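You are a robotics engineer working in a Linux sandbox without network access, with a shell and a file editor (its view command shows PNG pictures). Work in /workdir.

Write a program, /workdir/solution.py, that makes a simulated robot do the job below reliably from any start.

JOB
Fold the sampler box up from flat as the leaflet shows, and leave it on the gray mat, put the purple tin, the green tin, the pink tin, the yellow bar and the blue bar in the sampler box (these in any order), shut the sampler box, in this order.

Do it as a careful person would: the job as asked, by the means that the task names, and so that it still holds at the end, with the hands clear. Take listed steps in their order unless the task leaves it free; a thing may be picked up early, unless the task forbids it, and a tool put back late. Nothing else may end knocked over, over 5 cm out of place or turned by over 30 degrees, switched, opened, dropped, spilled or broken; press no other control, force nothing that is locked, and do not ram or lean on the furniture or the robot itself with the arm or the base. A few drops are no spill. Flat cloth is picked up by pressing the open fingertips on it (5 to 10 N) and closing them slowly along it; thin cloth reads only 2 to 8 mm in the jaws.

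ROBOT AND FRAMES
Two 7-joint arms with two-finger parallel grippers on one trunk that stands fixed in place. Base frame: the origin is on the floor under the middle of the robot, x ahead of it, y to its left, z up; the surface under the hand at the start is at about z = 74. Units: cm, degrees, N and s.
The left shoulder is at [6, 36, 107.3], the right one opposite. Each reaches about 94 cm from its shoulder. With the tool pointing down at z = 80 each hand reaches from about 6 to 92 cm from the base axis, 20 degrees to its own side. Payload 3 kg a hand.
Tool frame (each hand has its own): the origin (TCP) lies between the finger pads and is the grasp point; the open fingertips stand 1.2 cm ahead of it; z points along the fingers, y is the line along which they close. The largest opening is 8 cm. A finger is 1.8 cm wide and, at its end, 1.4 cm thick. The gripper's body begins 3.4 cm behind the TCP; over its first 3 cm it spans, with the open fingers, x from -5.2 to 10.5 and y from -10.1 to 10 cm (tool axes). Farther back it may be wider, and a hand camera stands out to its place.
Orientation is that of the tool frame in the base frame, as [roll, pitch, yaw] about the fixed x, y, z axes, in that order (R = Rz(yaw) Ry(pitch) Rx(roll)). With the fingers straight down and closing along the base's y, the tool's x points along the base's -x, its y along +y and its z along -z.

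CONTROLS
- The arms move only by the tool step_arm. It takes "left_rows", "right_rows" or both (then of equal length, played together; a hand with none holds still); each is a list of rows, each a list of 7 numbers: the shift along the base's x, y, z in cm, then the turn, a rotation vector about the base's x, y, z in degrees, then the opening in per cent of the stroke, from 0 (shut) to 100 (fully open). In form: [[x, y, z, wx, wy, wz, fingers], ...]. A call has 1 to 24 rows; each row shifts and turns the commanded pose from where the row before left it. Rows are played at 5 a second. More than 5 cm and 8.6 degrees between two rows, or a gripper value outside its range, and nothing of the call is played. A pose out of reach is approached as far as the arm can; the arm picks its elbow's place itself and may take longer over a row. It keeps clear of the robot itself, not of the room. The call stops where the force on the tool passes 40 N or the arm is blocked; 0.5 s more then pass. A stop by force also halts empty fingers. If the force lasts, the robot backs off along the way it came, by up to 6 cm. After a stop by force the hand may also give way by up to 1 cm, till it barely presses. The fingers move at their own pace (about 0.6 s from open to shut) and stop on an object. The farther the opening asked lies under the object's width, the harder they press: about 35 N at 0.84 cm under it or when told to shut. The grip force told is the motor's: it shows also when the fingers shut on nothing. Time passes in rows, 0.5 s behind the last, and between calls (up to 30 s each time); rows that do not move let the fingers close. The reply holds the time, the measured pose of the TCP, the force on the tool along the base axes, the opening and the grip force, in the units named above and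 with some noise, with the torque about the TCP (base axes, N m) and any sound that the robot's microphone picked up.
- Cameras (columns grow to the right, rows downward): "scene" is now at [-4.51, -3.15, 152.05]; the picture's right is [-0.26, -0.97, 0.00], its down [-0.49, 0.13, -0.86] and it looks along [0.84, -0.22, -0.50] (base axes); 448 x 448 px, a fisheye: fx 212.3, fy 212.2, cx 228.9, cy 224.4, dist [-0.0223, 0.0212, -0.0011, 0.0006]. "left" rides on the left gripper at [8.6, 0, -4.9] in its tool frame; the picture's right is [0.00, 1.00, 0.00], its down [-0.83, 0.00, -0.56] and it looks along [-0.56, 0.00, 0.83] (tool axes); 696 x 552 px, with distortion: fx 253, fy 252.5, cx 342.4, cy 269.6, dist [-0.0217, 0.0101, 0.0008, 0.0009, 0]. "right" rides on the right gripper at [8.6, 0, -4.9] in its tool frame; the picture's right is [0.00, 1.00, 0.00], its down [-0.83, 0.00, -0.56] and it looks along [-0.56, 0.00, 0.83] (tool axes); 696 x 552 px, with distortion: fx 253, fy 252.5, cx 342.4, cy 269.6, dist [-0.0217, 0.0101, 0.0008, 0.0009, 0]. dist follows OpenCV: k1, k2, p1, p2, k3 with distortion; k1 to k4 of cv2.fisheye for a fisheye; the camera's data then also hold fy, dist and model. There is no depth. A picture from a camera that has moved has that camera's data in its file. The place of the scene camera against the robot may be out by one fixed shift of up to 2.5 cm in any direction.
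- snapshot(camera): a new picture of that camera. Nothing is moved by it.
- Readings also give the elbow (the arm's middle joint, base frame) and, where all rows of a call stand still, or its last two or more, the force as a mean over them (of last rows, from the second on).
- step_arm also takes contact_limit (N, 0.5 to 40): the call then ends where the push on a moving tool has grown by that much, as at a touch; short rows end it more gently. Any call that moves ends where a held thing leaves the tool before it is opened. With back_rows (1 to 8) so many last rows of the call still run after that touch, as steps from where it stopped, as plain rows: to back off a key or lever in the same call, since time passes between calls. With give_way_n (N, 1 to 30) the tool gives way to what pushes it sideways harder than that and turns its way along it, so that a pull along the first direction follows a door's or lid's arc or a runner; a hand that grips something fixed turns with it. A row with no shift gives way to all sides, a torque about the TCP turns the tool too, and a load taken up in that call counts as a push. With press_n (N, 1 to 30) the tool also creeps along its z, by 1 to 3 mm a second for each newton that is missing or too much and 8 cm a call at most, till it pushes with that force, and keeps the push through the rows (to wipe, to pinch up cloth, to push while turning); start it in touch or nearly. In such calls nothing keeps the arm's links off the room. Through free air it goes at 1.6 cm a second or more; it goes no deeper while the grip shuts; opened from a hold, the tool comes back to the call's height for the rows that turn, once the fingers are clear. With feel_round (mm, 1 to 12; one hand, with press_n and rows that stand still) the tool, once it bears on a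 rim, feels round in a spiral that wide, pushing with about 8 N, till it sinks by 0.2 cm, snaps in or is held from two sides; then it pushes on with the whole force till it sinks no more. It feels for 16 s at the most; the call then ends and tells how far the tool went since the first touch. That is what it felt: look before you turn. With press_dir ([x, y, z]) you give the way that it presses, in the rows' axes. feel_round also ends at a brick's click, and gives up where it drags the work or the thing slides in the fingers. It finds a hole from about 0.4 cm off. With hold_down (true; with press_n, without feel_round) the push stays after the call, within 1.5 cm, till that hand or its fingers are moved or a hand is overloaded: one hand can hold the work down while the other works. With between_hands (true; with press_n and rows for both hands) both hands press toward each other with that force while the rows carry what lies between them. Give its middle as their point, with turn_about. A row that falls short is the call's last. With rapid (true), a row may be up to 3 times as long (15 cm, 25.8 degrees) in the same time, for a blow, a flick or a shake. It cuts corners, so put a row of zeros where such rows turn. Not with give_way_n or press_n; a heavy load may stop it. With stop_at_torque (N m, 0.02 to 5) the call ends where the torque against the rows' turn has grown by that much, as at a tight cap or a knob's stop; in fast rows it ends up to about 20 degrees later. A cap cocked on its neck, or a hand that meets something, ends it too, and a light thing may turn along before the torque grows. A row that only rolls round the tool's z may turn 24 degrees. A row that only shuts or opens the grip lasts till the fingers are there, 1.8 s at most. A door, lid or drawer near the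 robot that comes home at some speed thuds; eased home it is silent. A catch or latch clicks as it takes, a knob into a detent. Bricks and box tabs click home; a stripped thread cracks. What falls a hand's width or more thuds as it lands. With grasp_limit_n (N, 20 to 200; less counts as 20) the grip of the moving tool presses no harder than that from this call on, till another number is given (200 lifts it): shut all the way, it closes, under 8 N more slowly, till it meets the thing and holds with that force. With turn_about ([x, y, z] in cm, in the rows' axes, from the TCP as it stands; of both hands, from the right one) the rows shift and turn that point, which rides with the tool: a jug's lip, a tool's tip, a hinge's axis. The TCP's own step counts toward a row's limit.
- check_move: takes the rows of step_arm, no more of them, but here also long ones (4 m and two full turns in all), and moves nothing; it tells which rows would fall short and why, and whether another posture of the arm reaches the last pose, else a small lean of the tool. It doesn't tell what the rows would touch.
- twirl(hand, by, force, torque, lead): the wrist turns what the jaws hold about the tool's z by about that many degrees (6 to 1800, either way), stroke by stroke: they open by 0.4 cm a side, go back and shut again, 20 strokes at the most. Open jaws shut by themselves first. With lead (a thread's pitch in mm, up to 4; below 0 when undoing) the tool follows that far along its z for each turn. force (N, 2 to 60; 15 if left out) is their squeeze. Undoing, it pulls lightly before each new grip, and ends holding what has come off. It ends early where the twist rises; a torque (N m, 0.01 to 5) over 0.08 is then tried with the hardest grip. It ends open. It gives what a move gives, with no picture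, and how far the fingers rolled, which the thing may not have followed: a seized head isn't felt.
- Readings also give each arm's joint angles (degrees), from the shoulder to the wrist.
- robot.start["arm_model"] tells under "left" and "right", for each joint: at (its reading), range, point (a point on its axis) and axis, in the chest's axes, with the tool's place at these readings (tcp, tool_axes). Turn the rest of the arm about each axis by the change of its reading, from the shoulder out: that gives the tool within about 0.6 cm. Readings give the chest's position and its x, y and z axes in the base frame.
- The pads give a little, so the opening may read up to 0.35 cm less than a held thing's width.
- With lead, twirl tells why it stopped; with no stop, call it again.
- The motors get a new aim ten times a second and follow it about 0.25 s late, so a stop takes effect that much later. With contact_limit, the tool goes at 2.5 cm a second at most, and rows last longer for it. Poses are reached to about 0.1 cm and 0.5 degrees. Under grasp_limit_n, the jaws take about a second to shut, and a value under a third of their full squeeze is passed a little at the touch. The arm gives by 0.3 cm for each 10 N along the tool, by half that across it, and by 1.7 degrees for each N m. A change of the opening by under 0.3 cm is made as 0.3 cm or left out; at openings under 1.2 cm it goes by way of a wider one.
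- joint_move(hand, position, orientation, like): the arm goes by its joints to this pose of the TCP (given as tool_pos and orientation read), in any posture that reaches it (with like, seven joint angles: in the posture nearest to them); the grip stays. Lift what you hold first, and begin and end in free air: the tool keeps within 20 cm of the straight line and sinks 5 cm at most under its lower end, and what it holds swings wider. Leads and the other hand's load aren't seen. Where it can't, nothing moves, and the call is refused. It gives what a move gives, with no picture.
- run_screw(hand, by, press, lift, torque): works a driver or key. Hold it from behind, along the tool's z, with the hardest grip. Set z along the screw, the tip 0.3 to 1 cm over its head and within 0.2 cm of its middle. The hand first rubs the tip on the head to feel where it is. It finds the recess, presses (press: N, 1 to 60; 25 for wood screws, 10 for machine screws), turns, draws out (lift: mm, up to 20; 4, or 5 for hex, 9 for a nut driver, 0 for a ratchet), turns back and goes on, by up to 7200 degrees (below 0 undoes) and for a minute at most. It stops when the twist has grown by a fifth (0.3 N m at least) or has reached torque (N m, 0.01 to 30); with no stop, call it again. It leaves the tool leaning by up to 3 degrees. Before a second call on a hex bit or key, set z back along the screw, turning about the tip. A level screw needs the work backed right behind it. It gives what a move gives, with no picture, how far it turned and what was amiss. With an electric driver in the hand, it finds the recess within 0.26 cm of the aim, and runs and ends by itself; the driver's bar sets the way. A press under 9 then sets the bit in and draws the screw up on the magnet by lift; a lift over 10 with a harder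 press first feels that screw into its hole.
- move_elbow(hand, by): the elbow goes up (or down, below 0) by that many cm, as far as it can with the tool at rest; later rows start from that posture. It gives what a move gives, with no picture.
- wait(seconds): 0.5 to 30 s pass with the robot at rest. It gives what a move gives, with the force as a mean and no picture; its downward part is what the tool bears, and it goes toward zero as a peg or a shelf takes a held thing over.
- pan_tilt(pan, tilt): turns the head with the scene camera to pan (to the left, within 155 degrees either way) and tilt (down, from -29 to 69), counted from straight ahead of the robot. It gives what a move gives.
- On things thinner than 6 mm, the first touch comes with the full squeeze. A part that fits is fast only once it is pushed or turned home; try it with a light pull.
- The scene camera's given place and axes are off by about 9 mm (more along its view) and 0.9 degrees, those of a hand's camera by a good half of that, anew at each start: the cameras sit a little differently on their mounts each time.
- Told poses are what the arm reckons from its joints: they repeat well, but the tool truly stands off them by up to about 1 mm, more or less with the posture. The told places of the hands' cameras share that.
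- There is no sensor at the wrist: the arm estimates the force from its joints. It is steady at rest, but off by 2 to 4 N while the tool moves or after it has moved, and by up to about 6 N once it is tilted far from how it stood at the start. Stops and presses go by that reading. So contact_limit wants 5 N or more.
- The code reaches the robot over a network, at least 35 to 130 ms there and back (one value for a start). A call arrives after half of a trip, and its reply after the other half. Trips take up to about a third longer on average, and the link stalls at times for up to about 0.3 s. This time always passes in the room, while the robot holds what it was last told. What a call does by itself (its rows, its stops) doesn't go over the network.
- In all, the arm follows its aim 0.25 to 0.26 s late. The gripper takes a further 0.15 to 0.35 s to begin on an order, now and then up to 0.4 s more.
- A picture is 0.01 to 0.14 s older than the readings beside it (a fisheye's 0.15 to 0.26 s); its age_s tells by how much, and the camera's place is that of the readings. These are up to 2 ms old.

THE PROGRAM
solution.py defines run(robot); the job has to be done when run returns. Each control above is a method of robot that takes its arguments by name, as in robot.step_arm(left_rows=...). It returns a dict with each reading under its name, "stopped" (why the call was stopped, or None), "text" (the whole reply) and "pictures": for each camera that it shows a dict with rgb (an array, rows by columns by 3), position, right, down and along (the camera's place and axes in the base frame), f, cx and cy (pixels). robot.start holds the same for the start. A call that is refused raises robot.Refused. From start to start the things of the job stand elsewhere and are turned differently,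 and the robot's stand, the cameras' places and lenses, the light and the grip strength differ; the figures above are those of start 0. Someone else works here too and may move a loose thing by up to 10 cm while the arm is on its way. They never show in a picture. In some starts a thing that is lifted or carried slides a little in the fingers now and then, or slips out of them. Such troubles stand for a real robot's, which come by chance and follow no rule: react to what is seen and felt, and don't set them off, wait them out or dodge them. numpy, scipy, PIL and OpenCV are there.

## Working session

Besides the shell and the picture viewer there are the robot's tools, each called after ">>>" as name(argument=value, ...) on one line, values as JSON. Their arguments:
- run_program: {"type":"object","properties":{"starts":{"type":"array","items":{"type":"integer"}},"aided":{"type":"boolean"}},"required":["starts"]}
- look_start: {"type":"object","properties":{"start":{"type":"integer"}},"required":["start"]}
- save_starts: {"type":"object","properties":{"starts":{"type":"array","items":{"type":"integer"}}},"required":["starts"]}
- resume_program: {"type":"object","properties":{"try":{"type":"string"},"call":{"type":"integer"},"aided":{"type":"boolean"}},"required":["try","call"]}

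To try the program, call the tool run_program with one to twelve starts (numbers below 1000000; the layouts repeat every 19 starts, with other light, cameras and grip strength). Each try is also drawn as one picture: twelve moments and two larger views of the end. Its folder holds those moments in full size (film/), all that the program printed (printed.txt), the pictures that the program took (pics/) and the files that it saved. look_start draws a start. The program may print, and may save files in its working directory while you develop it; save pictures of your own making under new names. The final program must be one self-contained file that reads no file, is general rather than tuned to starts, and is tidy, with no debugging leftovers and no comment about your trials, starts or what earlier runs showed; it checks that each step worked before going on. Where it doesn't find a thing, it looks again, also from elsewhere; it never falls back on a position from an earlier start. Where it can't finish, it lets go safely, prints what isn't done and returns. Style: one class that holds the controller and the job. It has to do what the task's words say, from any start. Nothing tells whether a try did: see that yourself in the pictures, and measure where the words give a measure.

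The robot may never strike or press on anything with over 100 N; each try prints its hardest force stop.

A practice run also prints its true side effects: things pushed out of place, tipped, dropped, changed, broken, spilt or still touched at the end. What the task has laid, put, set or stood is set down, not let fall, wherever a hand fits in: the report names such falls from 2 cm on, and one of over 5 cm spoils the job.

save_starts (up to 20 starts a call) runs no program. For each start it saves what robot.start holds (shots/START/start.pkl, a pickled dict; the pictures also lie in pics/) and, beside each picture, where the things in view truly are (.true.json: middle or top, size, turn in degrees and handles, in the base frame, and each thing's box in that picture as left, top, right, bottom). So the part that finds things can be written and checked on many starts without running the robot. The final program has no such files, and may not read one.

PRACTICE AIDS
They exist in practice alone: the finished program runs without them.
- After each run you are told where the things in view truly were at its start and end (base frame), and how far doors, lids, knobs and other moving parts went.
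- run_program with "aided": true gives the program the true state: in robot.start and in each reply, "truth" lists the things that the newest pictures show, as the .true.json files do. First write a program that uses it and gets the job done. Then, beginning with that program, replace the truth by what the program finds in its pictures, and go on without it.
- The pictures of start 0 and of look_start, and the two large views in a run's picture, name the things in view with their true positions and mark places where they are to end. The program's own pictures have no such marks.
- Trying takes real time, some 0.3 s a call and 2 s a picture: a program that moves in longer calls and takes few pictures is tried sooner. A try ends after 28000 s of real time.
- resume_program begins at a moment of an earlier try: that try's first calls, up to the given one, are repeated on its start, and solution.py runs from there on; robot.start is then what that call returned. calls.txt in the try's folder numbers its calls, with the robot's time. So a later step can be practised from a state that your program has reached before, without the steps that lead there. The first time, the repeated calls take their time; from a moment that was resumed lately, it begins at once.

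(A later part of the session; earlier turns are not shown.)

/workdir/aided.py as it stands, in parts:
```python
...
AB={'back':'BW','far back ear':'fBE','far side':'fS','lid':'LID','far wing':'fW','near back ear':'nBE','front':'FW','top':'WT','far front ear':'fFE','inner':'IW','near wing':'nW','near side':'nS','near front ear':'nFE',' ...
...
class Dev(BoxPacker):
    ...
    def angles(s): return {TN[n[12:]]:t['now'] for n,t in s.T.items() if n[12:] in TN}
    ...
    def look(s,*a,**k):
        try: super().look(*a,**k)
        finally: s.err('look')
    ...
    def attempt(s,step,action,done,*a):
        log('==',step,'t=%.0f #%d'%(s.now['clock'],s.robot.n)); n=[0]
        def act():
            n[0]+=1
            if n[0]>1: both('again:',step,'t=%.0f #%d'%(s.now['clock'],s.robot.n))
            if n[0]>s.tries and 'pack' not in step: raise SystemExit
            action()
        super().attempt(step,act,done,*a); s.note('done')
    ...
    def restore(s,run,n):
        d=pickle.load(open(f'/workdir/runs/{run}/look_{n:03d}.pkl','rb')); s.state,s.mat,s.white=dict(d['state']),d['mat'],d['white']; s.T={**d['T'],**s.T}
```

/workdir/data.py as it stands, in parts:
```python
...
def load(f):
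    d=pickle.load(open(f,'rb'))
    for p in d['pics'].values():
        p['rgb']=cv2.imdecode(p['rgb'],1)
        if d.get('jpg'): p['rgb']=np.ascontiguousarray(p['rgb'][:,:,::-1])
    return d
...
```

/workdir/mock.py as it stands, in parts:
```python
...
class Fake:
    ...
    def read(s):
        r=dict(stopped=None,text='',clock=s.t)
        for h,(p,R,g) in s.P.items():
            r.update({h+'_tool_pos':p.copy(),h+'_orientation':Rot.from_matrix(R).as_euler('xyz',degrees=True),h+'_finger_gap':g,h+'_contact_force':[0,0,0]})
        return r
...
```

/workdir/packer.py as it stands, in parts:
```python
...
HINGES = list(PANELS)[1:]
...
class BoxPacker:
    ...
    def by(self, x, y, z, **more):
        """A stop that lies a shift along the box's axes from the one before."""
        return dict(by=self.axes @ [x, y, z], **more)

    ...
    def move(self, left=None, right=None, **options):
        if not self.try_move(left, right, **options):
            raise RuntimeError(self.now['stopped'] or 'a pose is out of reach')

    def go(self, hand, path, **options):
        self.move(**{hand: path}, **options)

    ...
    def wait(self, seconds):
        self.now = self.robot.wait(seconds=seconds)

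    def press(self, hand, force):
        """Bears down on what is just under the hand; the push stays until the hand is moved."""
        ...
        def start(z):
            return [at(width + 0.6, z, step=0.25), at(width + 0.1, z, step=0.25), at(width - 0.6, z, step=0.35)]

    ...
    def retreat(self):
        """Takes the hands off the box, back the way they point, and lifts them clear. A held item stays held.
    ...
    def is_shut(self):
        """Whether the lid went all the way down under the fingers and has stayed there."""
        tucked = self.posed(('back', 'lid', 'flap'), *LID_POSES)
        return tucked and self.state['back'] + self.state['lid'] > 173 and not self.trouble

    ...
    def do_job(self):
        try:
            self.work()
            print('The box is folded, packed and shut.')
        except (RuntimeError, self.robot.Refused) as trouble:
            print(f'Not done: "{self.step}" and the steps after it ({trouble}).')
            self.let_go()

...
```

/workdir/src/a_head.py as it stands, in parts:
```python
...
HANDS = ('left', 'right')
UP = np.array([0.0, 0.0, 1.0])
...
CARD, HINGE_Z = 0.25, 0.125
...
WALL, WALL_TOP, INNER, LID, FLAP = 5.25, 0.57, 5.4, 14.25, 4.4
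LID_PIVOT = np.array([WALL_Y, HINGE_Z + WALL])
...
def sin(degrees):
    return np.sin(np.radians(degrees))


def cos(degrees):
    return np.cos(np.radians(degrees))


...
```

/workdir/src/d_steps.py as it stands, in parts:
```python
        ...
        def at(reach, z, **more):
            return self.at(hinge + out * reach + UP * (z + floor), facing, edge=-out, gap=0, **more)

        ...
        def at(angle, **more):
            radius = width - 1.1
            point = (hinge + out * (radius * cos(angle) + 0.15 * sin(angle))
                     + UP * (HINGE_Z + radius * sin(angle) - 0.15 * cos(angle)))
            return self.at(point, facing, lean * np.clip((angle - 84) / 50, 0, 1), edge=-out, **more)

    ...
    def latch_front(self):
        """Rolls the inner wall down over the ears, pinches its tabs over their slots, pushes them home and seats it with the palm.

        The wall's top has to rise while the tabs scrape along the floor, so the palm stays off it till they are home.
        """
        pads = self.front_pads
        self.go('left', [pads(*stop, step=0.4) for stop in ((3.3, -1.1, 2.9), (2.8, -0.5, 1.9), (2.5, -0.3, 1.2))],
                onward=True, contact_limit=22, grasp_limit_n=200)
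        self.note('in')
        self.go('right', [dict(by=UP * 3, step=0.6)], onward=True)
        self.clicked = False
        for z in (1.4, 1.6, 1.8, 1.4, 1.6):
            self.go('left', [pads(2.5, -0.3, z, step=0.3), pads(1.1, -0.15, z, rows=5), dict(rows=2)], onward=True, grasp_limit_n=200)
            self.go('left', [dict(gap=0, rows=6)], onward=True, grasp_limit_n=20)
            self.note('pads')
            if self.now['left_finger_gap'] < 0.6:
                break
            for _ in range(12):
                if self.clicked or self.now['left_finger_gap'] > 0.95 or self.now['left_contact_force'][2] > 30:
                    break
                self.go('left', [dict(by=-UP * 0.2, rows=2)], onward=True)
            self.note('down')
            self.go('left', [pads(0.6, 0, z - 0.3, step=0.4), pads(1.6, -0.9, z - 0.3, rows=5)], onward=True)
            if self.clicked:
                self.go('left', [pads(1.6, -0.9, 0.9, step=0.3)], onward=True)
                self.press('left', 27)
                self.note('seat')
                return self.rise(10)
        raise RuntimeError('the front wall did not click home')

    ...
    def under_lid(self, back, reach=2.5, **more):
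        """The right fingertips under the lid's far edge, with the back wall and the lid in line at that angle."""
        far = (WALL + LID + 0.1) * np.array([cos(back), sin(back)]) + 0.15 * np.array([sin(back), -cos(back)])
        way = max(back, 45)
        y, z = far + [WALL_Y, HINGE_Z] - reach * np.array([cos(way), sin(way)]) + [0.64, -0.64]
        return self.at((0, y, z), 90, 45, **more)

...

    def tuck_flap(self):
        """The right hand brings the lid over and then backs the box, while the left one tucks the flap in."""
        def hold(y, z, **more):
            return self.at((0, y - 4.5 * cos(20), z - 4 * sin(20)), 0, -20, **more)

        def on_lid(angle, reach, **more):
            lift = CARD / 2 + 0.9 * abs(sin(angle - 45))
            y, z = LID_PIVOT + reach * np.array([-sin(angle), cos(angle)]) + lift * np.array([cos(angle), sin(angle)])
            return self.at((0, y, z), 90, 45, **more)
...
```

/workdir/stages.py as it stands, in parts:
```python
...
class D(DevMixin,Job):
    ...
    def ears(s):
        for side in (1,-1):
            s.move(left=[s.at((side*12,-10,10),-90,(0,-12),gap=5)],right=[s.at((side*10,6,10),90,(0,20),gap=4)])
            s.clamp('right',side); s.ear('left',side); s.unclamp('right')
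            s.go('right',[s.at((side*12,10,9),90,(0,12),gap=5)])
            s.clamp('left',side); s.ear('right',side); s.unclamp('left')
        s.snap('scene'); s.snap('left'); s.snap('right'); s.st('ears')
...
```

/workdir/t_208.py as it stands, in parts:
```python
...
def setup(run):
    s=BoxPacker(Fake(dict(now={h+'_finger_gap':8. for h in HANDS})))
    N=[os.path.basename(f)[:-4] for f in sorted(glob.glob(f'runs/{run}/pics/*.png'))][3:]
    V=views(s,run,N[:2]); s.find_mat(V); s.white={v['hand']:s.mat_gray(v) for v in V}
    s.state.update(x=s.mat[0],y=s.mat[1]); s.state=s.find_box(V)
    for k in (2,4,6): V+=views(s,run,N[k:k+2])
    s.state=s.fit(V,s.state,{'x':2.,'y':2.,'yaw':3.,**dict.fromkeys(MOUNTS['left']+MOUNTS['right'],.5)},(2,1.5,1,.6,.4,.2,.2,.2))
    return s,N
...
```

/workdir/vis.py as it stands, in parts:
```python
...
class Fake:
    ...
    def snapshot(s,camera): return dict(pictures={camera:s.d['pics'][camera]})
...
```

>>> resume_program(try="079_start102", call=405, aided=true)

```text
start 102: the program ran to its end; ended at 753 s after 50 calls; force stops 2, the hardest at 52 N; side effects: none; picture: runs/088_start102/film.png
truly, at the start (base frame, cm): sampler box middle [57.2, -8.2, 74.2], turned -160.0 degrees; gray mat top [62.1, -11.0, 74.0], turned -90.0 degrees; purple tin middle [64.5, 22.4, 75.9], turned -104.0 degrees; sampler box inside top [57.3, -8.3, 74.3], turned -160.0 degrees; green tin middle [55.8, 24.6, 75.9], turned -104.0 degrees; pink tin middle [47.1, 26.8, 75.9], turned -104.0 degrees; yellow bar middle [62.5, 30.8, 75.9], turned -104.0 degrees; blue bar middle [52.8, 33.2, 75.9], turned -104.0 degrees; sampler box right side middle [46.1, -12.1, 74.2], turned to 0.0 degrees (shut 90.0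, open 0.0); sampler box right front ear middle [42.7, -2.5, 74.2], turned to -0.0 degrees (shut 90.0, open 0.0); sampler box front wall middle [53.8, 1.4, 74.2], turned to -0.0 degrees (shut 90.0, open 0.0); cream prep board middle [56.7, 28.2, 74.5], turned -104.0 degrees; sampler box wall top middle [52.8, 4.2, 74.2], turned to -0.0 degrees (shut 90.0, open 0.0); sampler box right back ear middle [49.5, -21.7, 74.2], turned to 0.0 degrees (shut 90.0, open 0.0); sampler box inner wall middle [51.9, 6.9, 74.2], turned to -0.0 degrees (shut 90.0, open 0.0); sampler box back wall middle [60.6, -17.8, 74.2], turned to -0.0 degrees (shut 90.0, open 0.0)
truly, at the end (base frame, cm): sampler box middle [58.0, -9.5, 74.2], turned -176.0 degrees; gray mat top [62.1, -11.0, 74.0], turned -90.0 degrees; purple tin middle [57.9, -8.3, 75.2], turned -101.0 degrees; sampler box inside top [58.1, -9.6, 74.3], turned -176.0 degrees; green tin middle [55.1, -13.9, 75.2], turned 169.0 degrees; pink tin middle [61.8, -13.3, 75.2], turned 163.0 degrees; yellow bar middle [52.7, -8.2, 75.2], turned -86.0 degrees; blue bar middle [63.1, -7.5, 75.2], turned -86.0 degrees; sampler box wall top middle [57.5, -2.2, 79.4], turned to 87.7 degrees (shut 90.0, open 0.0); sampler box front wall middle [57.5, -1.9, 76.8], turned to 89.5 degrees (shut 90.0, open 0.0); sampler box lid flap middle [58.6, -17.5, 93.2], turned to 63.2 degrees (shut 90.0, open 0.0); sampler box left side middle [67.1, -8.8, 76.8], turned to 91.5 degrees (shut 90.0, open 0.0); sampler box right side middle [49.0, -10.1, 76.8], turned to 91.5 degrees (shut 90.0, open 0.0); sampler box left lid wing middle [67.1, -17.4, 85.5], turned to 97.3 degrees (shut 90.0, open 0.0); sampler box right lid wing middle [50.1, -18.6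, 85.5], turned to 94.2 degrees (shut 90.0, open 0.0); sampler box lid middle [58.8, -20.0, 85.3], turned to 44.4 degrees (shut 90.0, open 0.0)
truly, parts that move: sampler box right side turns from 90 (shut) to 0 (open) degrees: 0 at the start, 0 to 91.5 on the way, 91.5 at the end; sampler box right front ear turns from 90 (shut) to 0 (open) degrees: -0 at the start, -0 to 90.1 on the way, 89.6 at the end; sampler box front wall turns from 90 (shut) to 0 (open) degrees: -0 at the start, -0 to 90.5 on the way, 89.5 at the end; sampler box wall top turns from 90 (shut) to 0 (open) degrees: -0 at the start, -0 to 89 on the way, 87.7 at the end; sampler box right back ear turns from 90 (shut) to 0 (open) degrees: 0 at the start, 0 to 98.5 on the way, 97.9 at the end; sampler box inner wall turns from 90 (shut) to 0 (open) degrees: -0 at the start, -0 to 91.6 on the way, 91.5 at the end; sampler box back wall turns from 90 (shut) to 0 (open) degrees: -0 at the start, -0 to 90.6 on the way, 68.8 at the end; sampler box left front ear turns from 90 (shut) to 0 (open) degrees: 89.6 at the start, 89.6 to 90 on the way, 89.6 at the end
shut: cut
again: shut t=712 #21
shut: stopped in row 3 (right hand): the force on the tool passed its limit at 52 N (the readings are from after the stop); the commanded pose is now the measured one
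again: shut t=733 #36
shut: stopped in row 3 (right hand): the force on the tool passed its limit at 50 N (the readings are from after the stop); the commanded pose is now the measured one
again: shut t=753 #50
```

```bash
cd /workdir && tail -9 runs/088_start102/trace.txt | cut -c1-200; python3 - <<'EOF'
from t_208 import *
s,N=setup('082_start208'); s.state.update(x=58.7,y=-13.4,yaw=180.,**dict.fromkeys(HINGES,90.)); s.state.update({'near wing':96,'far wing':98,'back':35,'lid':0,'flap':62})
pickle.dump((s.state,s.mat,s.white),open('st208.pkl','wb'))
EOF
cat > solution.py <<'EOF'
import sys
sys.path.insert(0,'/workdir')
from aided import *
def run(robot):
    s=Dev(robot); s.state,s.mat,s.white=pickle.load(open('/workdir/st208.pkl','rb'))
    s.locked='front','top','inner','near side','far side','near front ear','far front ear'
    s.trouble=True; s.retreat(); print('shut?',s.is_shut(),s.state['back'],s.state['lid'])
    s.work=lambda:s.attempt('shut the lid',s.shut_lid,s.is_shut,2)
    s.do_job()
EOF
```

```text
  review BW=49 LID=41 FL=62 L9 70:1.00 12:1.00 at 58.1 -11.2 183.7 err 0.11 -0.07 -0.2 nBE 98:91 BW 70:49
>> again: shut t=733 #36
  look L11 160:0.92 at 58.0 -11.1 183.5 err 0.03 0.01 -0.4 BW 70:47
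29 t=743 #43 q6=15| L -0.0 -11.5 4.0 F -0 -0 6 g8.0 | R -0.0 2.1 17.0 F 1 6 8 g0.0 | box -0.1 0.0 y1 t1 nS=92 BW=49 nW=94 fW=97 fS=92
  STOP t=746 #45 stopped in row 3 (right hand): the force on the tool passed its limit at 50 N (the readings are from after the stop); the commanded pose is now the me
  at stop t=746 #45 q6=27| L 0.1 -19.2 14.2 F 1 1 -0 g3.5 | R -0.4 0.4 16.6 F -1 -1 3 g0.0 | box -0.2 -1.6 y1 BW=69 fBE=99
>> shut: stopped in row 3 (right hand): the force on the tool passed its limit at 50 N (the readings are from after the stop); the commanded pose is now the measured one
  review BW=52 LID=41 FL=62 L13 71:0.99 15:1.00 at 58.1 -9.5 184.1 err 0.11 0.01 0.2 BW 69:52
>> again: shut t=753 #50
```

>>> resume_program(try="082_start208", call=386, aided=true)

```text
start 208: the program ran to its end; ended at 686 s after 21 calls; force stops 0; side effects: none; picture: runs/089_start208/film.png
truly, at the start (base frame, cm): sampler box middle [60.6, -6.0, 74.2], turned -173.0 degrees; gray mat top [62.1, -11.0, 74.0], turned -90.0 degrees; purple tin middle [57.4, 36.3, 75.9], turned 1.0 degrees; sampler box inside top [60.6, -6.1, 74.3], turned -173.0 degrees; green tin middle [57.6, 27.3, 75.9], turned 1.0 degrees; pink tin middle [57.8, 18.3, 75.9], turned 1.0 degrees; yellow bar middle [49.9, 32.2, 75.9], turned 1.0 degrees; blue bar middle [50.1, 22.2, 75.9], turned 1.0 degrees; sampler box back wall middle [61.7, -16.1, 74.2], turned to -0.0 degrees (shut 90.0, open 0.0); sampler box right side middle [48.9, -7.3, 74.2], turned to -0.0 degrees (shut 90.0, open 0.0); sampler box right back ear middle [50.1, -17.4, 74.2], turned to 0.0 degrees (shut 90.0, open 0.0); sampler box left side middle [72.3, -4.6, 74.2], turned to -0.0 degrees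 (shut 90.0, open 0.0); sampler box left back ear middle [73.4, -14.7, 74.2], turned to 0.0 degrees (shut 90.0, open 0.0); sampler box front wall middle [59.4, 4.2, 74.2], turned to -0.0 degrees (shut 90.0, open 0.0); sampler box lid middle [62.8, -25.8, 74.2], turned to 0.0 degrees (shut 90.0, open 0.0); cream prep board middle [53.9, 27.2, 74.5], turned 1.0 degrees
truly, at the end (base frame, cm): sampler box middle [58.7, -13.3, 74.2], turned -180.0 degrees; sampler box wall top middle [58.7, -5.9, 79.4], turned to 88.3 degrees (shut 90.0, open 0.0); sampler box lid flap middle [58.7, -6.8, 79.3], turned to 92.6 degrees (shut 90.0, open 0.0); sampler box front wall middle [58.7, -5.7, 76.8], turned to 89.5 degrees (shut 90.0, open 0.0); sampler box lid middle [58.7, -14.0, 80.5], turned to 84.3 degrees (shut 90.0, open 0.0); sampler box right lid wing middle [50.2, -13.4, 78.5], turned to 94.4 degrees (shut 90.0, open 0.0); sampler box left side middle [67.9, -13.2, 76.8], turned to 89.2 degrees (shut 90.0, open 0.0); sampler box right side middle [49.6, -13.3, 76.8], turned to 89.2 degrees (shut 90.0, open 0.0); sampler box back wall middle [58.8, -20.9, 76.8], turned to 87.1 degrees (shut 90.0, open 0.0); guest towel middle [79.6, -60.2, 75.9], its own corners [[74.0, -49.3, 74.3], [72.4, -63.2, 75.9], [68.6, -71.2, 74.7], [81.5, -50.6, 79.0]], 33% lying open; cream prep board middle [53.9, 27.2, 74.5], turned 1.0 degrees; box leaflet middle [90.1, -11.0, 87.3], turned -90.0 degrees
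truly, parts that move: sampler box back wall turns from 90 (shut) to 0 (open) degrees: -0 at the start, -0 to 87.4 on the way, 87.1 at the end; sampler box right side turns from 90 (shut) to 0 (open) degrees: -0 at the start, -0 to 89.2 on the way, 89.2 at the end; sampler box right back ear turns from 90 (shut) to 0 (open) degrees: 0 at the start, 0 to 91.9 on the way, 91.2 at the end; sampler box left side turns from 90 (shut) to 0 (open) degrees: -0 at the start, -0 to 89.2 on the way, 89.2 at the end; sampler box left back ear turns from 90 (shut) to 0 (open) degrees: 0 at the start, 0 to 0 on the way, 0 at the end; sampler box front wall turns from 90 (shut) to 0 (open) degrees: -0 at the start, -0 to 89.5 on the way, 89.5 at the end; sampler box lid turns from 90 (shut) to 0 (open) degrees: 0 at the start, 0 to 84.5 on the way, 84.3 at the end; sampler box wall top turns from 90 (shut) to 0 (open) degrees: 88.3 at the start, 88.3 to 88.3 on the way, 88.3 at the end
shut? False 88.51699115408621 82.13643741554684
shut the lid: stopped in row 6 (left hand): the force on the tool changed by as much as was asked; the commanded pose now lies on the row's line, as far along as the tool got
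again: shut the lid t=668 #12
shut the lid: stopped in row 5 (left hand): the force on the tool changed by as much as was asked; the commanded pose now lies on the row's line, as far along as the tool got
Not done: "shut the lid" and the steps after it (it did not work in 2 tries).
```

```bash
cd /workdir && cp final_082.py solution.py; tail -12 runs/089_start208/trace.txt | cut -c1-200
```

```text
  review BW=89 LID=82 FL=93 L2 133:0.98 146:0.92 at 58.8 -13.6 180.1 err 0.10 -0.08 -0.7 
== shut the lid t=654 #5
  STOP t=662 #7 stopped in row 6 (left hand): the force on the tool changed by as much as was asked; the commanded pose now lies on the row's line, as far along as th
  at stop t=662 #7 q6=23| L -0.1 -7.2 5.7 F 0 2 2 g8.0 | R 0.2 32.8 18.0 F -2 -1 1 g8.0 | box 0.1 -0.1 y1 WT=88 FL=93 BW=87 FW=90 nBE=91 nFE=90 LID=84 nW=94 fS=89 nS=89
>> shut the lid: stopped in row 6 (left hand): the force on the tool changed by as much as was asked; the commanded pose now lies on the row's line, as far along as the tool got
  review BW=89 LID=82 FL=94 L4 132:0.98 146:0.93 at 58.8 -13.4 180.3 err 0.09 0.07 -0.6 
>> again: shut the lid t=668 #12
  STOP t=675 #14 stopped in row 5 (left hand): the force on the tool changed by as much as was asked; the commanded pose now lies on the row's line, as far along as th
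  at stop t=675 #14 q6=22| L -0.1 -7.2 5.7 F -0 1 2 g8.0 | R 0.1 33.1 18.0 F -2 -1 2 g8.0 | box 0.1 0.1 y1 
>> shut the lid: stopped in row 5 (left hand): the force on the tool changed by as much as was asked; the commanded pose now lies on the row's line, as far along as the tool got
  review BW=88 LID=83 FL=86 L6 127:0.98 146:0.93 at 58.8 -13.3 180.1 err 0.09 0.17 -0.9 
>> Not done: "shut the lid" and the steps after it (it did not work in 2 tries).
```

```bash
cd /workdir && cat runs/088_start102/trace.txt | cut -c1-220; ls runs/088_start102/film runs/088_start102/pics | tr '\n' ' '
```

```text
== shut t=676 #0
  look L2 164:0.92 at 58.6 -12.9 183.7 err 0.06 0.06 -0.2 
29 t=688 #8 q6=16| L -0.1 -11.5 4.0 F 3 2 8 g8.0 | R -0.1 1.8 16.6 F -0 1 1 g0.0 | box 0.1 0.1 y0 nS=89 nFE=90 FW=90 WT=88 nBE=94 IW=91 BW=32 nW=94 FL=63 LID=29 fW=97 fBE=95 fS=89 fFE=90
  look L3 119:0.96 at 58.5 -12.6 184.0 err 0.01 -0.04 0.1 
taken t=695 #12 q6=26| L -0.0 -5.1 11.2 F 1 2 3 g3.5 | R 0.0 3.0 9.0 F -1 -2 2 g0.0 | box 0.0 -0.0 y0 BW=89 FL=75 LID=62
77 t=703 #15 q6=22| L 0.0 -4.8 7.4 F 1 0 1 g3.5 | R 0.1 8.4 4.3 F -1 1 -0 g8.0 | box 0.1 -0.0 y0 BW=90 FL=101 LID=77
>> shut: cut
  review BW=46 LID=46 FL=62 L5 137:0.98 77:1.00 at 58.6 -12.5 183.9 err 0.06 -0.02 -0.3 BW 73:46 fBE 90:97
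>> again: shut t=712 #21
  look L7 161:0.93 at 58.5 -12.5 183.8 err -0.03 -0.00 -0.4 BW 73:47
29 t=722 #28 q6=16| L -0.1 -11.5 4.1 F 2 -1 7 g7.9 | R -0.2 2.1 17.0 F 2 7 11 g0.0 | box -0.0 -0.1 y0 t1 nBE=90 BW=73 FL=63 LID=55 fBE=90
  STOP t=726 #30 stopped in row 3 (right hand): the force on the tool passed its limit at 52 N (the readings are from after the stop); the commanded pose is now the me
  at stop t=726 #30 q6=26| L 0.1 -19.3 14.2 F -1 1 2 g3.5 | R -0.4 0.5 16.4 F -1 -0 4 g1.0 | box 0.1 -1.3 y0 nBE=98 BW=70 nW=100 fW=102 fBE=95
>> shut: stopped in row 3 (right hand): the force on the tool passed its limit at 52 N (the readings are from after the stop); the commanded pose is now the measured one
  elbows [[ 26.  32. 132.]
 [ 20. -41. 136.]] -> [ 25.  31. 133.  20. -41. 136.] None clock: 732.9 left_tool_pos: [57.44, 2.57, 92.32] left_orientation: [-179.9, 0.1, 93.8] left_contact_force: [0.8, -1.8, 0.2] left_torque: [0.17, 0.0, -
  review BW=49 LID=41 FL=62 L9 70:1.00 12:1.00 at 58.1 -11.2 183.7 err 0.11 -0.07 -0.2 nBE 98:91 BW 70:49
>> again: shut t=733 #36
  look L11 160:0.92 at 58.0 -11.1 183.5 err 0.03 0.01 -0.4 BW 70:47
29 t=743 #43 q6=15| L -0.0 -11.5 4.0 F -0 -0 6 g8.0 | R -0.0 2.1 17.0 F 1 6 8 g0.0 | box -0.1 0.0 y1 t1 nS=92 BW=49 nW=94 fW=97 fS=92
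  STOP t=746 #45 stopped in row 3 (right hand): the force on the tool passed its limit at 50 N (the readings are from after the stop); the commanded pose is now the me
  at stop t=746 #45 q6=27| L 0.1 -19.2 14.2 F 1 1 -0 g3.5 | R -0.4 0.4 16.6 F -1 -1 3 g0.0 | box -0.2 -1.6 y1 BW=69 fBE=99
>> shut: stopped in row 3 (right hand): the force on the tool passed its limit at 50 N (the readings are from after the stop); the commanded pose is now the measured one
  review BW=52 LID=41 FL=62 L13 71:0.99 15:1.00 at 58.1 -9.5 184.1 err 0.11 0.01 0.2 BW 69:52
>> again: shut t=753 #50
runs/088_start102/film: 00_297s.png 01_333s.png 02_354s.png 03_395s.png 04_417s.png 05_464s.png 06_490s.png 07_547s.png 08_581s.png 09_646s.png 10_682s.png 11_753s.png  runs/088_start102/pics: 455_left.json 455_left.png 457_left.json 457_left.png 458_right.json 458_right.png 467_left.json 467_left.png 476_left.json 476_left.png 477_right.json 477_right.png 479_left.json 479_left.png 480_right.json 480_right.png 492_left.json 492_left.png 493_right.json 493_right.png 495_left.json 495_left.png 496_right.json 496_right.png 506_left.json 506_left.png 507_right.json 507_right.png 
```

View /workdir/runs/088_start102/film.png

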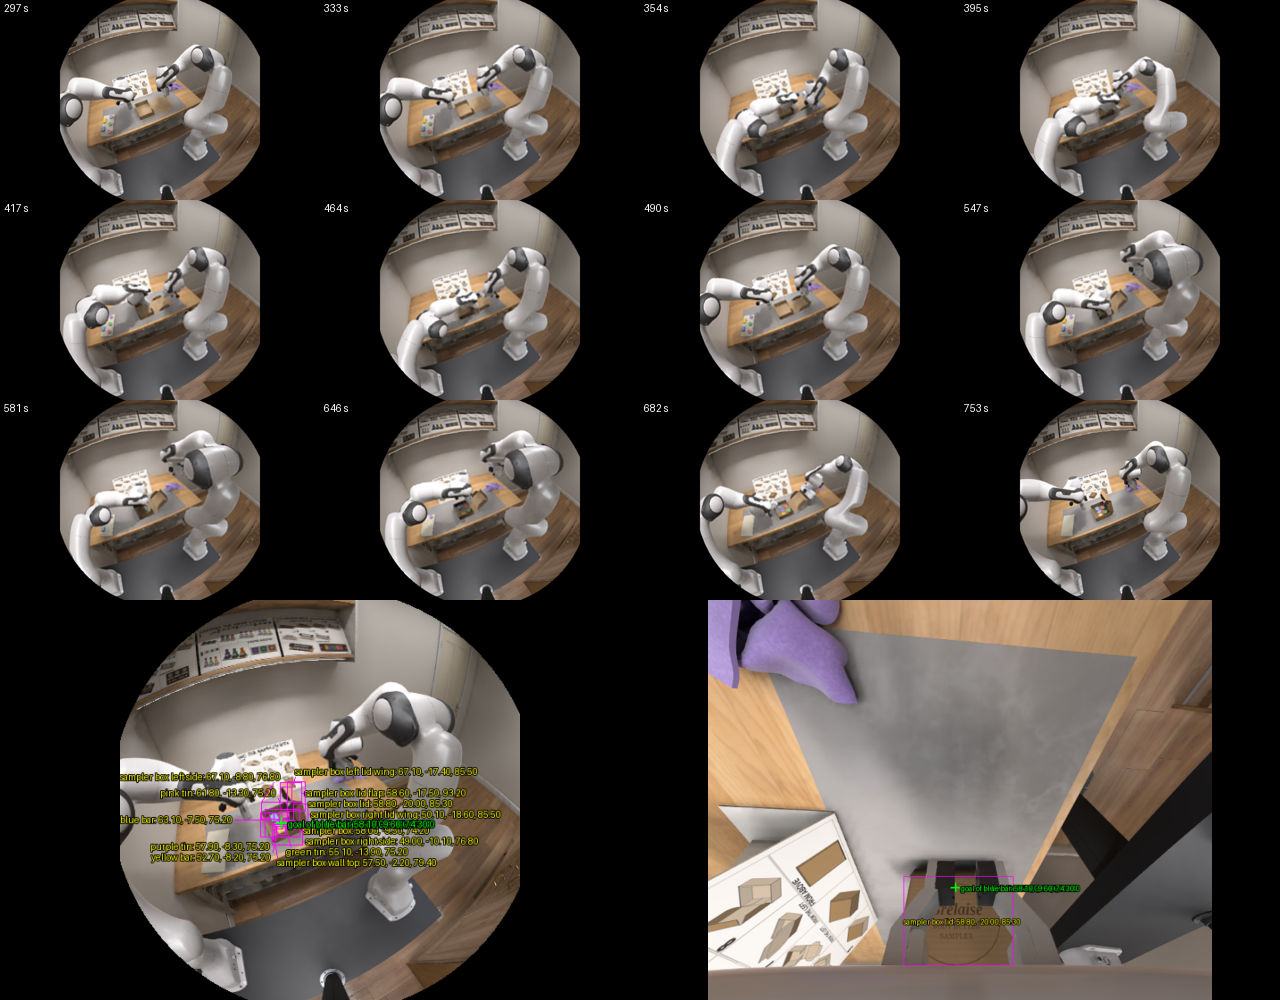

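```bash
cd /workdir && python3 - <<'EOF'
from ed import *
src=open('src/d_steps.py').read()
a=src.index("    def tuck_flap(self):"); b=src.index("        self.note('down')\n        self.wait(4)")
new='''    def on_lid(self, angle, reach, back=90.0, off=0.0, **more):
        """The right fingertips on the lid, that far from its hinge, with the lid leaning over by `angle`."""
        lift = off + CARD / 2 + 0.9 * abs(sin(angle - 45))
        y, z = (LID_PIVOT + WALL * np.array([cos(back), sin(back) - 1])
                + reach * np.array([-sin(angle), cos(angle)]) + lift * np.array([cos(angle), sin(angle)]))
        return self.at((0, y, z), 90, 45, **more)

    def before_box(self, y, z, **more):
        """The left hand leaning away from the lid, the nearer of its open fingers at that place."""
        return self.at((0, y - 4.5 * cos(20), z - 4 * sin(20)), 0, -20, **more)

    def bring_lid_over(self):
        """The right hand pushes the lid near its edge, while the left one holds the front wall down."""
        hold, on_lid = self.before_box, self.on_lid
        slope = self.state['back'] + 0.73 * self.state['lid']
        self.move(left=[hold(-7.3, 11, gap=8)], right=[self.under_lid(slope - 6, -2, gap=0)])
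        self.look()
        slope = self.state['back'] + 0.73 * self.state['lid'] - 3
        self.move(left=[hold(-7.3, 6.8, step=2), hold(-7.3, 5.85, step=0.4)],
                  right=[self.under_lid(slope - 2, -1), self.under_lid(slope + 1, step=1.5)], grasp_limit_n=200)
        self.press('left', 10)
        self.go('right', [self.under_lid(a, 2.0) for a in np.arange(92, slope + 3, -6.5)[::-1]]
                + [on_lid(a, 12.6) for a in (12, 18, 24, 29)])
        self.note('29')
        self.go('left', [dict(by=UP, step=0.7), hold(-13, 7.5, step=2), hold(-15, 16, gap=3.5)])
        self.go('right', [on_lid(36, 12.6), on_lid(43, 12.3), on_lid(50, 11.8), on_lid(56, 11), on_lid(56, 6, step=1.2)])

    def bring_lid_back(self):
        """A lid that has sprung back bent is pushed near its hinge, or its wings would land on the ears."""
        def backstop(y, z, **more):
            return self.at((0, y, z), -90, -30, **more)

        def on_lid(part, reach, **more):
            back, lid = (self.state[hinge] + part * (end - self.state[hinge]) for hinge, end in (('back', 90), ('lid', 48)))
            return self.on_lid(back + lid - 90, reach, back, **more)

        self.move(left=[backstop(-11, 9, gap=8)], right=[on_lid(0, 6, off=6, gap=0)], grasp_limit_n=200)
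        self.look()
        self.move(left=[backstop(-11, 3.5, step=2), backstop(-8.5, 3.5, step=0.7)], right=[on_lid(0, 2.5, off=1.5, step=2)])
        self.go('right', [on_lid(part, 2.5, step=0.5) for part in np.linspace(0, 1, 7)] + [on_lid(1, 4, step=0.5)], contact_limit=18)
        self.note('48')
        self.go('left', [backstop(-15, 4, step=2), backstop(-19, 12), self.before_box(-15, 16, gap=3.5)])
        self.go('right', [self.on_lid(56, 6, step=0.5)])

    def tuck_flap(self):
        """The left hand takes the lid over from the right one and tucks the flap in, while that one backs the box."""
        def behind(y, z, **more):
            return self.at((0, y + 0.74, z - 0.52), 90, 35, **more)

        astride = self.astride
        self.look('left', back=90, lid=55)
        self.go('left', [astride(56, 80, above=6), astride(56, 80, above=2), astride(60, 78, step=1)])
        self.note('taken')
        self.go('right', [self.by(0, 3, 0, step=1.5), behind(10, 7, gap=8), behind(9, 4.8, step=1.5), behind(7.7, 4.8, step=0.5)])
        self.go('left', [astride(64, 88, rows=3), astride(65, 106, rows=4), dict(rows=2)])
        self.go('left', [astride(72, 104, rows=3), astride(77, 101, rows=3)], contact_limit=12)
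        self.note('77')
        self.go('left', [astride(79, 100, 8, rows=8)])

    def shut_lid(self):
        """Tucks the flap in, unless it is in already, and presses the lid down."""
        if self.state['back'] + self.state['lid'] > 160:
            self.go('left', [self.astride(70, 109, 8, above=4), self.astride(70, 109, 8, step=2)])
        else:
            if self.state['lid'] < 28:
                self.bring_lid_over()
            else:
                self.bring_lid_back()
            self.tuck_flap()
        self.go('left', [self.astride(a, 179 - a, 8, rows=2) for a in (83, 87, 89.5)], contact_limit=18)
'''
open('src/d_steps.py','w').write(src[:a]+new+src[b:])
EOF
python3 build.py
cat > lid_test.py <<'EOF'
import sys
sys.path.insert(0,'/workdir')
from aided import *
class T(Dev):
    cut=()
    def note(s,tag=''):
        if tag in('48','taken','77','down','29'):
            for c in HANDS: s.robot.snapshot(camera=c)
        super().note(tag)
        if s.cut and tag==s.cut[0]: s.cut=s.cut[1:]; raise RuntimeError('cut at '+tag)
def test(robot,run,look,cut,review=False):
    s=T(robot); s.tries=len(cut)+2; s.restore(run,look); s.cut=cut
    s.locked='front','top','inner','near side','far side','near front ear','far front ear'
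    if review: s.trouble=True; s.step='x'; s.is_shut()
    s.attempt('shut',s.shut_lid,s.is_shut)
    A=s.angles(); print({AB[k]:(A.get(k),round(s.state[k])) for k in('back','lid','flap','near wing','far wing')})
EOF
cat > solution.py <<'EOF'
import sys
sys.path.insert(0,'/workdir')
from lid_test import test
def run(robot): test(robot,'079_start102',125,('77',))
EOF
```

```text
(no output)
```

>>> resume_program(try="079_start102", call=405, aided=true)

```text
start 102: the program ran to its end; ended at 755 s after 54 calls; force stops 0; side effects: none; picture: runs/090_start102/film.png
truly, at the start (base frame, cm): sampler box middle [57.2, -8.2, 74.2], turned -160.0 degrees; gray mat top [62.1, -11.0, 74.0], turned -90.0 degrees; purple tin middle [64.5, 22.4, 75.9], turned -104.0 degrees; sampler box inside top [57.3, -8.3, 74.3], turned -160.0 degrees; green tin middle [55.8, 24.6, 75.9], turned -104.0 degrees; pink tin middle [47.1, 26.8, 75.9], turned -104.0 degrees; yellow bar middle [62.5, 30.8, 75.9], turned -104.0 degrees; blue bar middle [52.8, 33.2, 75.9], turned -104.0 degrees; sampler box right side middle [46.1, -12.1, 74.2], turned to 0.0 degrees (shut 90.0, open 0.0); sampler box right front ear middle [42.7, -2.5, 74.2], turned to -0.0 degrees (shut 90.0, open 0.0); sampler box front wall middle [53.8, 1.4, 74.2], turned to -0.0 degrees (shut 90.0, open 0.0); cream prep board middle [56.7, 28.2, 74.5], turned -104.0 degrees; sampler box wall top middle [52.8, 4.2, 74.2], turned to -0.0 degrees (shut 90.0, open 0.0); sampler box right back ear middle [49.5, -21.7, 74.2], turned to 0.0 degrees (shut 90.0, open 0.0); sampler box inner wall middle [51.9, 6.9, 74.2], turned to -0.0 degrees (shut 90.0, open 0.0); sampler box back wall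 middle [60.6, -17.8, 74.2], turned to -0.0 degrees (shut 90.0, open 0.0)
truly, at the end (base frame, cm): sampler box wall top middle [58.1, -4.3, 79.4], turned to 87.8 degrees (shut 90.0, open 0.0); sampler box front wall middle [58.1, -4.0, 76.8], turned to 89.5 degrees (shut 90.0, open 0.0); sampler box lid flap middle [58.2, -5.0, 77.2], turned to 87.6 degrees (shut 90.0, open 0.0); sampler box inner wall middle [58.1, -4.6, 76.8], turned to 91.4 degrees (shut 90.0, open 0.0); sampler box lid middle [58.5, -12.2, 79.4], turned to 92.2 degrees (shut 90.0, open 0.0); sampler box left side middle [67.6, -11.1, 76.8], turned to 89.2 degrees (shut 90.0, open 0.0); sampler box right side middle [49.3, -12.0, 76.8], turned to 89.2 degrees (shut 90.0, open 0.0); sampler box back wall middle [58.8, -19.2, 76.8], turned to 87.7 degrees (shut 90.0, open 0.0); guest towel middle [79.6, -60.2, 75.9], its own corners [[74.0, -49.3, 74.3], [72.4, -63.2, 75.9], [68.6, -71.2, 74.7], [81.5, -50.6, 79.0]], 33% lying open; cream prep board middle [56.7, 28.2, 74.5], turned -104.0 degrees; box leaflet middle [90.1, -11.0, 87.3], turned -90.0 degrees
truly, parts that move: sampler box right side turns from 90 (shut) to 0 (open) degrees: 0 at the start, 0 to 89.2 on the way, 89.2 at the end; sampler box right front ear turns from 90 (shut) to 0 (open) degrees: -0 at the start, -0 to 89.6 on the way, 89.6 at the end; sampler box front wall turns from 90 (shut) to 0 (open) degrees: -0 at the start, -0 to 89.8 on the way, 89.5 at the end; sampler box wall top turns from 90 (shut) to 0 (open) degrees: -0 at the start, -0 to 87.8 on the way, 87.8 at the end; sampler box right back ear turns from 90 (shut) to 0 (open) degrees: 0 at the start, 0 to 93.8 on the way, 89.6 at the end; sampler box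 inner wall turns from 90 (shut) to 0 (open) degrees: -0 at the start, -0 to 91.4 on the way, 91.4 at the end; sampler box back wall turns from 90 (shut) to 0 (open) degrees: -0 at the start, -0 to 90.6 on the way, 87.7 at the end; sampler box left back ear turns from 90 (shut) to 0 (open) degrees: 95.3 at the start, 89.8 to 95.3 on the way, 89.8 at the end
shut: cut at 77
again: shut t=711 #26
{'BW': (87.7, 89), 'LID': (92.2, 89), 'FL': (87.6, 88), 'nW': (94.1, 94), 'fW': (96.9, 99)}
```

```bash
cd /workdir && cp final_082.py solution.py; cat runs/090_start102/trace.txt | cut -c1-220
```

```text
== shut t=676 #0
  look L2 165:0.94 at 58.5 -12.9 183.7 err 0.04 0.07 -0.2 
29 t=688 #10 q6=16| L -0.0 -11.5 4.0 F 3 1 9 g8.0 | R 0.1 1.8 16.6 F -2 0 1 g0.0 | box 0.0 0.1 y0 nS=89 nFE=90 FW=90 WT=88 nBE=94 IW=91 BW=32 nW=94 FL=63 LID=29 fW=97 fBE=95 fS=89 fFE=90
  look L3 116:0.99 at 58.4 -12.7 182.7 err -0.13 0.04 -1.2 
taken t=696 #16 q6=26| L 0.0 -5.0 11.2 F 1 1 -0 g3.5 | R -0.3 3.0 9.0 F -0 -2 1 g0.0 | box -0.1 -0.1 y1 BW=89 FL=75 LID=62
77 t=703 #21 q6=22| L 0.0 -4.9 7.5 F 1 1 1 g3.5 | R 0.1 8.5 4.3 F -1 1 1 g8.0 | box -0.1 0.0 y0 BW=90 FL=98 LID=77
>> shut: cut at 77
  review BW=43 LID=47 FL=62 L5 62:1.00 67:0.99 at 58.6 -12.7 182.8 err 0.09 -0.10 -0.2 BW 80:43 LID 40:47
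>> again: shut t=711 #26
  look L7 129:1.00 at 58.6 -12.6 182.7 err 0.06 -0.01 -0.3 
48 t=723 #33 q6=12| L -0.0 -8.6 3.5 F -1 1 -2 g8.0 | R 0.1 4.7 8.2 F -1 -1 1 g0.0 | box 0.1 -0.1 y0 nBE=91 BW=88 FL=63 LID=52 fBE=90
  look L8 132:0.98 at 58.5 -11.9 182.6 err -0.01 -0.06 0.0 
taken t=732 #39 q6=26| L 0.1 -5.0 11.3 F -1 3 1 g3.5 | R -0.1 3.5 8.9 F -0 -0 2 g0.0 | box -0.0 0.0 y0 BW=85 FL=68 LID=66
77 t=739 #44 q6=22| L -0.0 -4.9 7.4 F 0 -1 2 g3.5 | R -0.1 8.5 4.3 F -0 1 1 g8.0 | box -0.0 -0.3 y0 nBE=90 BW=87 FL=98 LID=80
down t=743 #48 q6=19| L -0.0 -7.3 4.2 F -1 1 2 g8.0 | R -0.1 8.5 4.3 F -0 -0 1 g8.0 | box -0.0 -0.3 y0 BW=88 FL=88 LID=92
  review BW=89 LID=89 FL=88 L10 146:0.98 146:0.94 at 58.6 -11.5 182.8 err 0.06 0.08 -0.2 
done t=755 #54 q6=24| L -0.1 -14.7 17.0 F 0 3 -2 g8.0 | R 0.2 33.3 18.1 F -0 -1 -1 g8.0 | box 0.1 0.1 y0 
```

```bash
cd /workdir; for r in 079_start112 079_start116; do sed -n '/== shut the lid/,$p' runs/$r/trace.txt | head -2; done; cat > solution.py <<'EOF'
import sys
sys.path.insert(0,'/workdir')
from lid_test import test
import glob,pickle,re
def run(robot):
    t=robot.start['clock']
    for r,cut in (('079_start112',('29','taken','48')),('079_start116',('taken','down'))):
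        m=re.search(r'== shut the lid t=(\d+) #\d+\n  look L(\d+)',open(f'/workdir/runs/{r}/trace.txt').read())
        if abs(int(m.group(1))-t)<2: return test(robot,r,int(m.group(2))-2,cut)
EOF
```

```text
== shut the lid t=585 #367
  look L117 155:0.82 at 58.7 -13.4 181.5 err 0.16 0.07 0.2 
== shut the lid t=713 #443
  look L125 186:0.91 at 57.3 -5.0 181.9 err -0.14 -0.18 0.1 
```

>>> resume_program(try="079_start112", call=367, aided=true)

```text
start 112: the program ran to its end; ended at 697 s after 81 calls; force stops 0; side effects: none; picture: runs/091_start112/film.png
truly, at the start (base frame, cm): sampler box middle [59.0, -12.3, 74.2], turned -173.0 degrees; gray mat top [57.1, -11.0, 74.0], turned -90.0 degrees; purple tin middle [53.9, 22.3, 75.9], turned 129.0 degrees; sampler box inside top [59.0, -12.4, 74.3], turned -173.0 degrees; green tin middle [61.0, 27.9, 75.9], turned 129.0 degrees; pink tin middle [68.0, 33.5, 75.9], turned 129.0 degrees; yellow bar middle [61.8, 18.9, 75.9], turned 129.0 degrees; blue bar middle [69.6, 25.1, 75.9], turned 129.0 degrees; cream prep board middle [63.3, 25.0, 74.5], turned 129.0 degrees; sampler box back wall middle [60.3, -22.4, 74.2], turned to -0.0 degrees (shut 90.0, open 0.0); sampler box lid middle [61.6, -32.1, 74.2], turned to 0.0 degrees (shut 90.0, open 0.0); sampler box right back ear middle [48.7, -23.9, 74.2], turned to 0.0 degrees (shut 90.0, open 0.0); sampler box inner wall middle [56.9, 3.6, 74.2], turned to -0.0 degrees (shut 90.0, open 0.0); sampler box left back ear middle [71.9, -20.8, 74.2], turned to 0.0 degrees (shut 90.0, open 0.0); sampler box right lid wing middle [51.0, -33.8, 74.2], turned to 0.0 degrees (shut 90.0, open 0.0); sampler box left lid wing middle [72.3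, -31.0, 74.2], turned to 0.0 degrees (shut 90.0, open 0.0)
truly, at the end (base frame, cm): sampler box middle [58.1, -8.0, 74.2], turned -178.0 degrees; gray mat top [57.1, -11.0, 74.0], turned -90.0 degrees; purple tin middle [58.1, -6.4, 75.2], turned 124.0 degrees; sampler box inside top [58.1, -8.1, 74.3], turned -178.0 degrees; green tin middle [54.9, -12.1, 75.2], turned 43.0 degrees; pink tin middle [61.7, -11.6, 75.2], turned 39.0 degrees; yellow bar middle [52.4, -6.2, 75.2], turned 92.0 degrees; blue bar middle [63.3, -5.8, 75.2], turned 92.0 degrees; sampler box wall top middle [57.9, -0.7, 79.4], turned to 87.3 degrees (shut 90.0, open 0.0); sampler box front wall middle [57.9, -0.4, 76.8], turned to 89.5 degrees (shut 90.0, open 0.0); sampler box left side middle [67.3, -7.7, 76.8], turned to 89.1 degrees (shut 90.0, open 0.0); sampler box right side middle [48.9, -8.3, 76.8], turned to 89.1 degrees (shut 90.0, open 0.0); sampler box lid flap middle [58.5, -21.2, 93.2], turned to 62.0 degrees (shut 90.0, open 0.0); sampler box lid middle [58.5, -21.0, 84.8], turned to 28.8 degrees (shut 90.0, open 0.0); sampler box right back ear middle [52.0, -15.1, 76.8], turned to 96.2 degrees (shut 90.0, open 0.0); sampler box left back ear middle [64.6, -14.8, 76.8], turned to 94.1 degrees (shut 90.0, open 0.0)
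truly, parts that move: sampler box back wall turns from 90 (shut) to 0 (open) degrees: -0 at the start, -0.1 to 90.6 on the way, 68.1 at the end; sampler box lid turns from 90 (shut) to 0 (open) degrees: 0 at the start, -0.2 to 60.9 on the way, 28.8 at the end; sampler box right back ear turns from 90 (shut) to 0 (open) degrees: 0 at the start, -12 to 172 on the way, 96.2 at the end; sampler box inner wall turns from 90 (shut) to 0 (open) degrees: -0 at the start, -0 to 107.9 on the way, 91.9 at the end; sampler box left back ear turns from 90 (shut) to 0 (open) degrees: 0 at the start, -7.9 to 172 on the way, 94.1 at the end; sampler box right lid wing turns from 90 (shut) to 0 (open) degrees: 0 at the start, 0 to 168.7 on the way, 94.5 at the end; sampler box left lid wing turns from 90 (shut) to 0 (open) degrees: 0 at the start, 0 to 169.1 on the way, 94.6 at the end; sampler box lid flap turns from 90 (shut) to 0 (open) degrees: 0 at the start, 0 to 123.9 on the way, 62 at the end
shut: cut at 29
again: shut t=605 #15
shut: cut at taken
again: shut t=631 #36
shut: cut at 48
again: shut t=648 #49
shut: the box is not as it was
again: shut t=673 #65
shut: the box is not as it was
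again: shut t=697 #81
```

>>> resume_program(try="079_start116", call=443, aided=true)

```text
start 116: the program ran to its end; ended at 814 s after 67 calls; force stops 1, the hardest at 52 N; side effects: none; picture: runs/092_start116/film.png
truly, at the start (base frame, cm): sampler box middle [63.7, -1.5, 74.2], turned 172.0 degrees; gray mat top [62.1, -1.0, 74.0], turned -90.0 degrees; purple tin middle [74.1, 40.3, 75.9], turned -54.0 degrees; sampler box inside top [63.7, -1.7, 74.3], turned 172.0 degrees; green tin middle [66.8, 35.0, 75.9], turned -54.0 degrees; pink tin middle [59.6, 29.6, 75.9], turned -54.0 degrees; yellow bar middle [66.4, 44.0, 75.9], turned -54.0 degrees; blue bar middle [58.3, 38.1, 75.9], turned -54.0 degrees; sampler box right back ear middle [50.8, -10.0, 74.2], turned to 0.0 degrees (shut 90.0, open 0.0); sampler box right side middle [52.1, 0.0, 74.2], turned to -0.0 degrees (shut 90.0, open 0.0); sampler box right lid wing middle [50.4, -20.2, 74.2], turned to 0.0 degrees (shut 90.0, open 0.0); sampler box back wall middle [62.4, -11.6, 74.2], turned to -0.0 degrees (shut 90.0, open 0.0); sampler box right front ear middle [53.4, 10.1, 74.2], turned to -0.0 degrees (shut 90.0, open 0.0); sampler box lid middle [61.1, -21.3, 74.2], turned to 0.0 degrees (shut 90.0, open 0.0); sampler box front wall middle [65.1, 8.6, 74.2], turned to -0.0 degrees (shut 90.0, open 0.0); sampler box wall top middle [65.5, 11.5, 74.2], turned to -0.0 degrees (shut 90.0, open 0.0)
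truly, at the end (base frame, cm): sampler box middle [57.0, 2.9, 74.2], turned -176.0 degrees; gray mat top [62.1, -1.0, 74.0], turned -90.0 degrees; purple tin middle [56.3, 4.2, 75.2], turned -49.0 degrees; sampler box inside top [57.0, 2.8, 74.3], turned -176.0 degrees; green tin middle [53.9, -1.7, 75.2], turned -133.0 degrees; pink tin middle [60.6, -1.0, 75.2], turned -137.0 degrees; yellow bar middle [51.6, 4.2, 75.2], turned -85.0 degrees; blue bar middle [62.2, 5.0, 75.2], turned -86.0 degrees; sampler box wall top middle [56.5, 10.2, 79.4], turned to 87.3 degrees (shut 90.0, open 0.0); sampler box front wall middle [56.4, 10.5, 76.8], turned to 89.5 degrees (shut 90.0, open 0.0); sampler box inner wall middle [56.5, 9.9, 76.8], turned to 91.9 degrees (shut 90.0, open 0.0); sampler box left side middle [66.1, 3.5, 76.8], turned to 89.1 degrees (shut 90.0, open 0.0); sampler box right side middle [47.8, 2.3, 76.8], turned to 89.1 degrees (shut 90.0, open 0.0); sampler box lid flap middle [57.9, -10.0, 93.3], turned to 61.6 degrees (shut 90.0, open 0.0); sampler box lid middle [57.9, -9.9, 84.9], turned to 30.0 degrees (shut 90.0, open 0.0); sampler box left back ear middle [63.7, -3.7, 76.8], turned to 93.8 degrees (shut 90.0, open 0.0)
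truly, parts that move: sampler box right back ear turns from 90 (shut) to 0 (open) degrees: 0 at the start, -7 to 172 on the way, 93.7 at the end; sampler box right side turns from 90 (shut) to 0 (open) degrees: -0 at the start, -0 to 139.3 on the way, 89.1 at the end; sampler box right lid wing turns from 90 (shut) to 0 (open) degrees: 0 at the start, 0 to 167.8 on the way, 94.3 at the end; sampler box back wall turns from 90 (shut) to 0 (open) degrees: -0 at the start, -0.4 to 90.6 on the way, 68.1 at the end; sampler box right front ear turns from 90 (shut) to 0 (open) degrees: -0 at the start, -7 to 172 on the way, 89.6 at the end; sampler box lid turns from 90 (shut) to 0 (open) degrees: 0 at the start, -0.4 to 62.8 on the way, 30 at the end; sampler box front wall turns from 90 (shut) to 0 (open) degrees: -0 at the start, -0 to 90.5 on the way, 89.5 at the end; sampler box wall top turns from 90 (shut) to 0 (open) degrees: -0 at the start, -0.1 to 97.1 on the way, 87.3 at the end
shut: cut at taken
again: shut t=738 #20
shut: the box is not as it was
again: shut t=764 #36
shut: the box is not as it was
again: shut t=790 #52
shut: the box is not as it was
again: shut t=814 #67
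```

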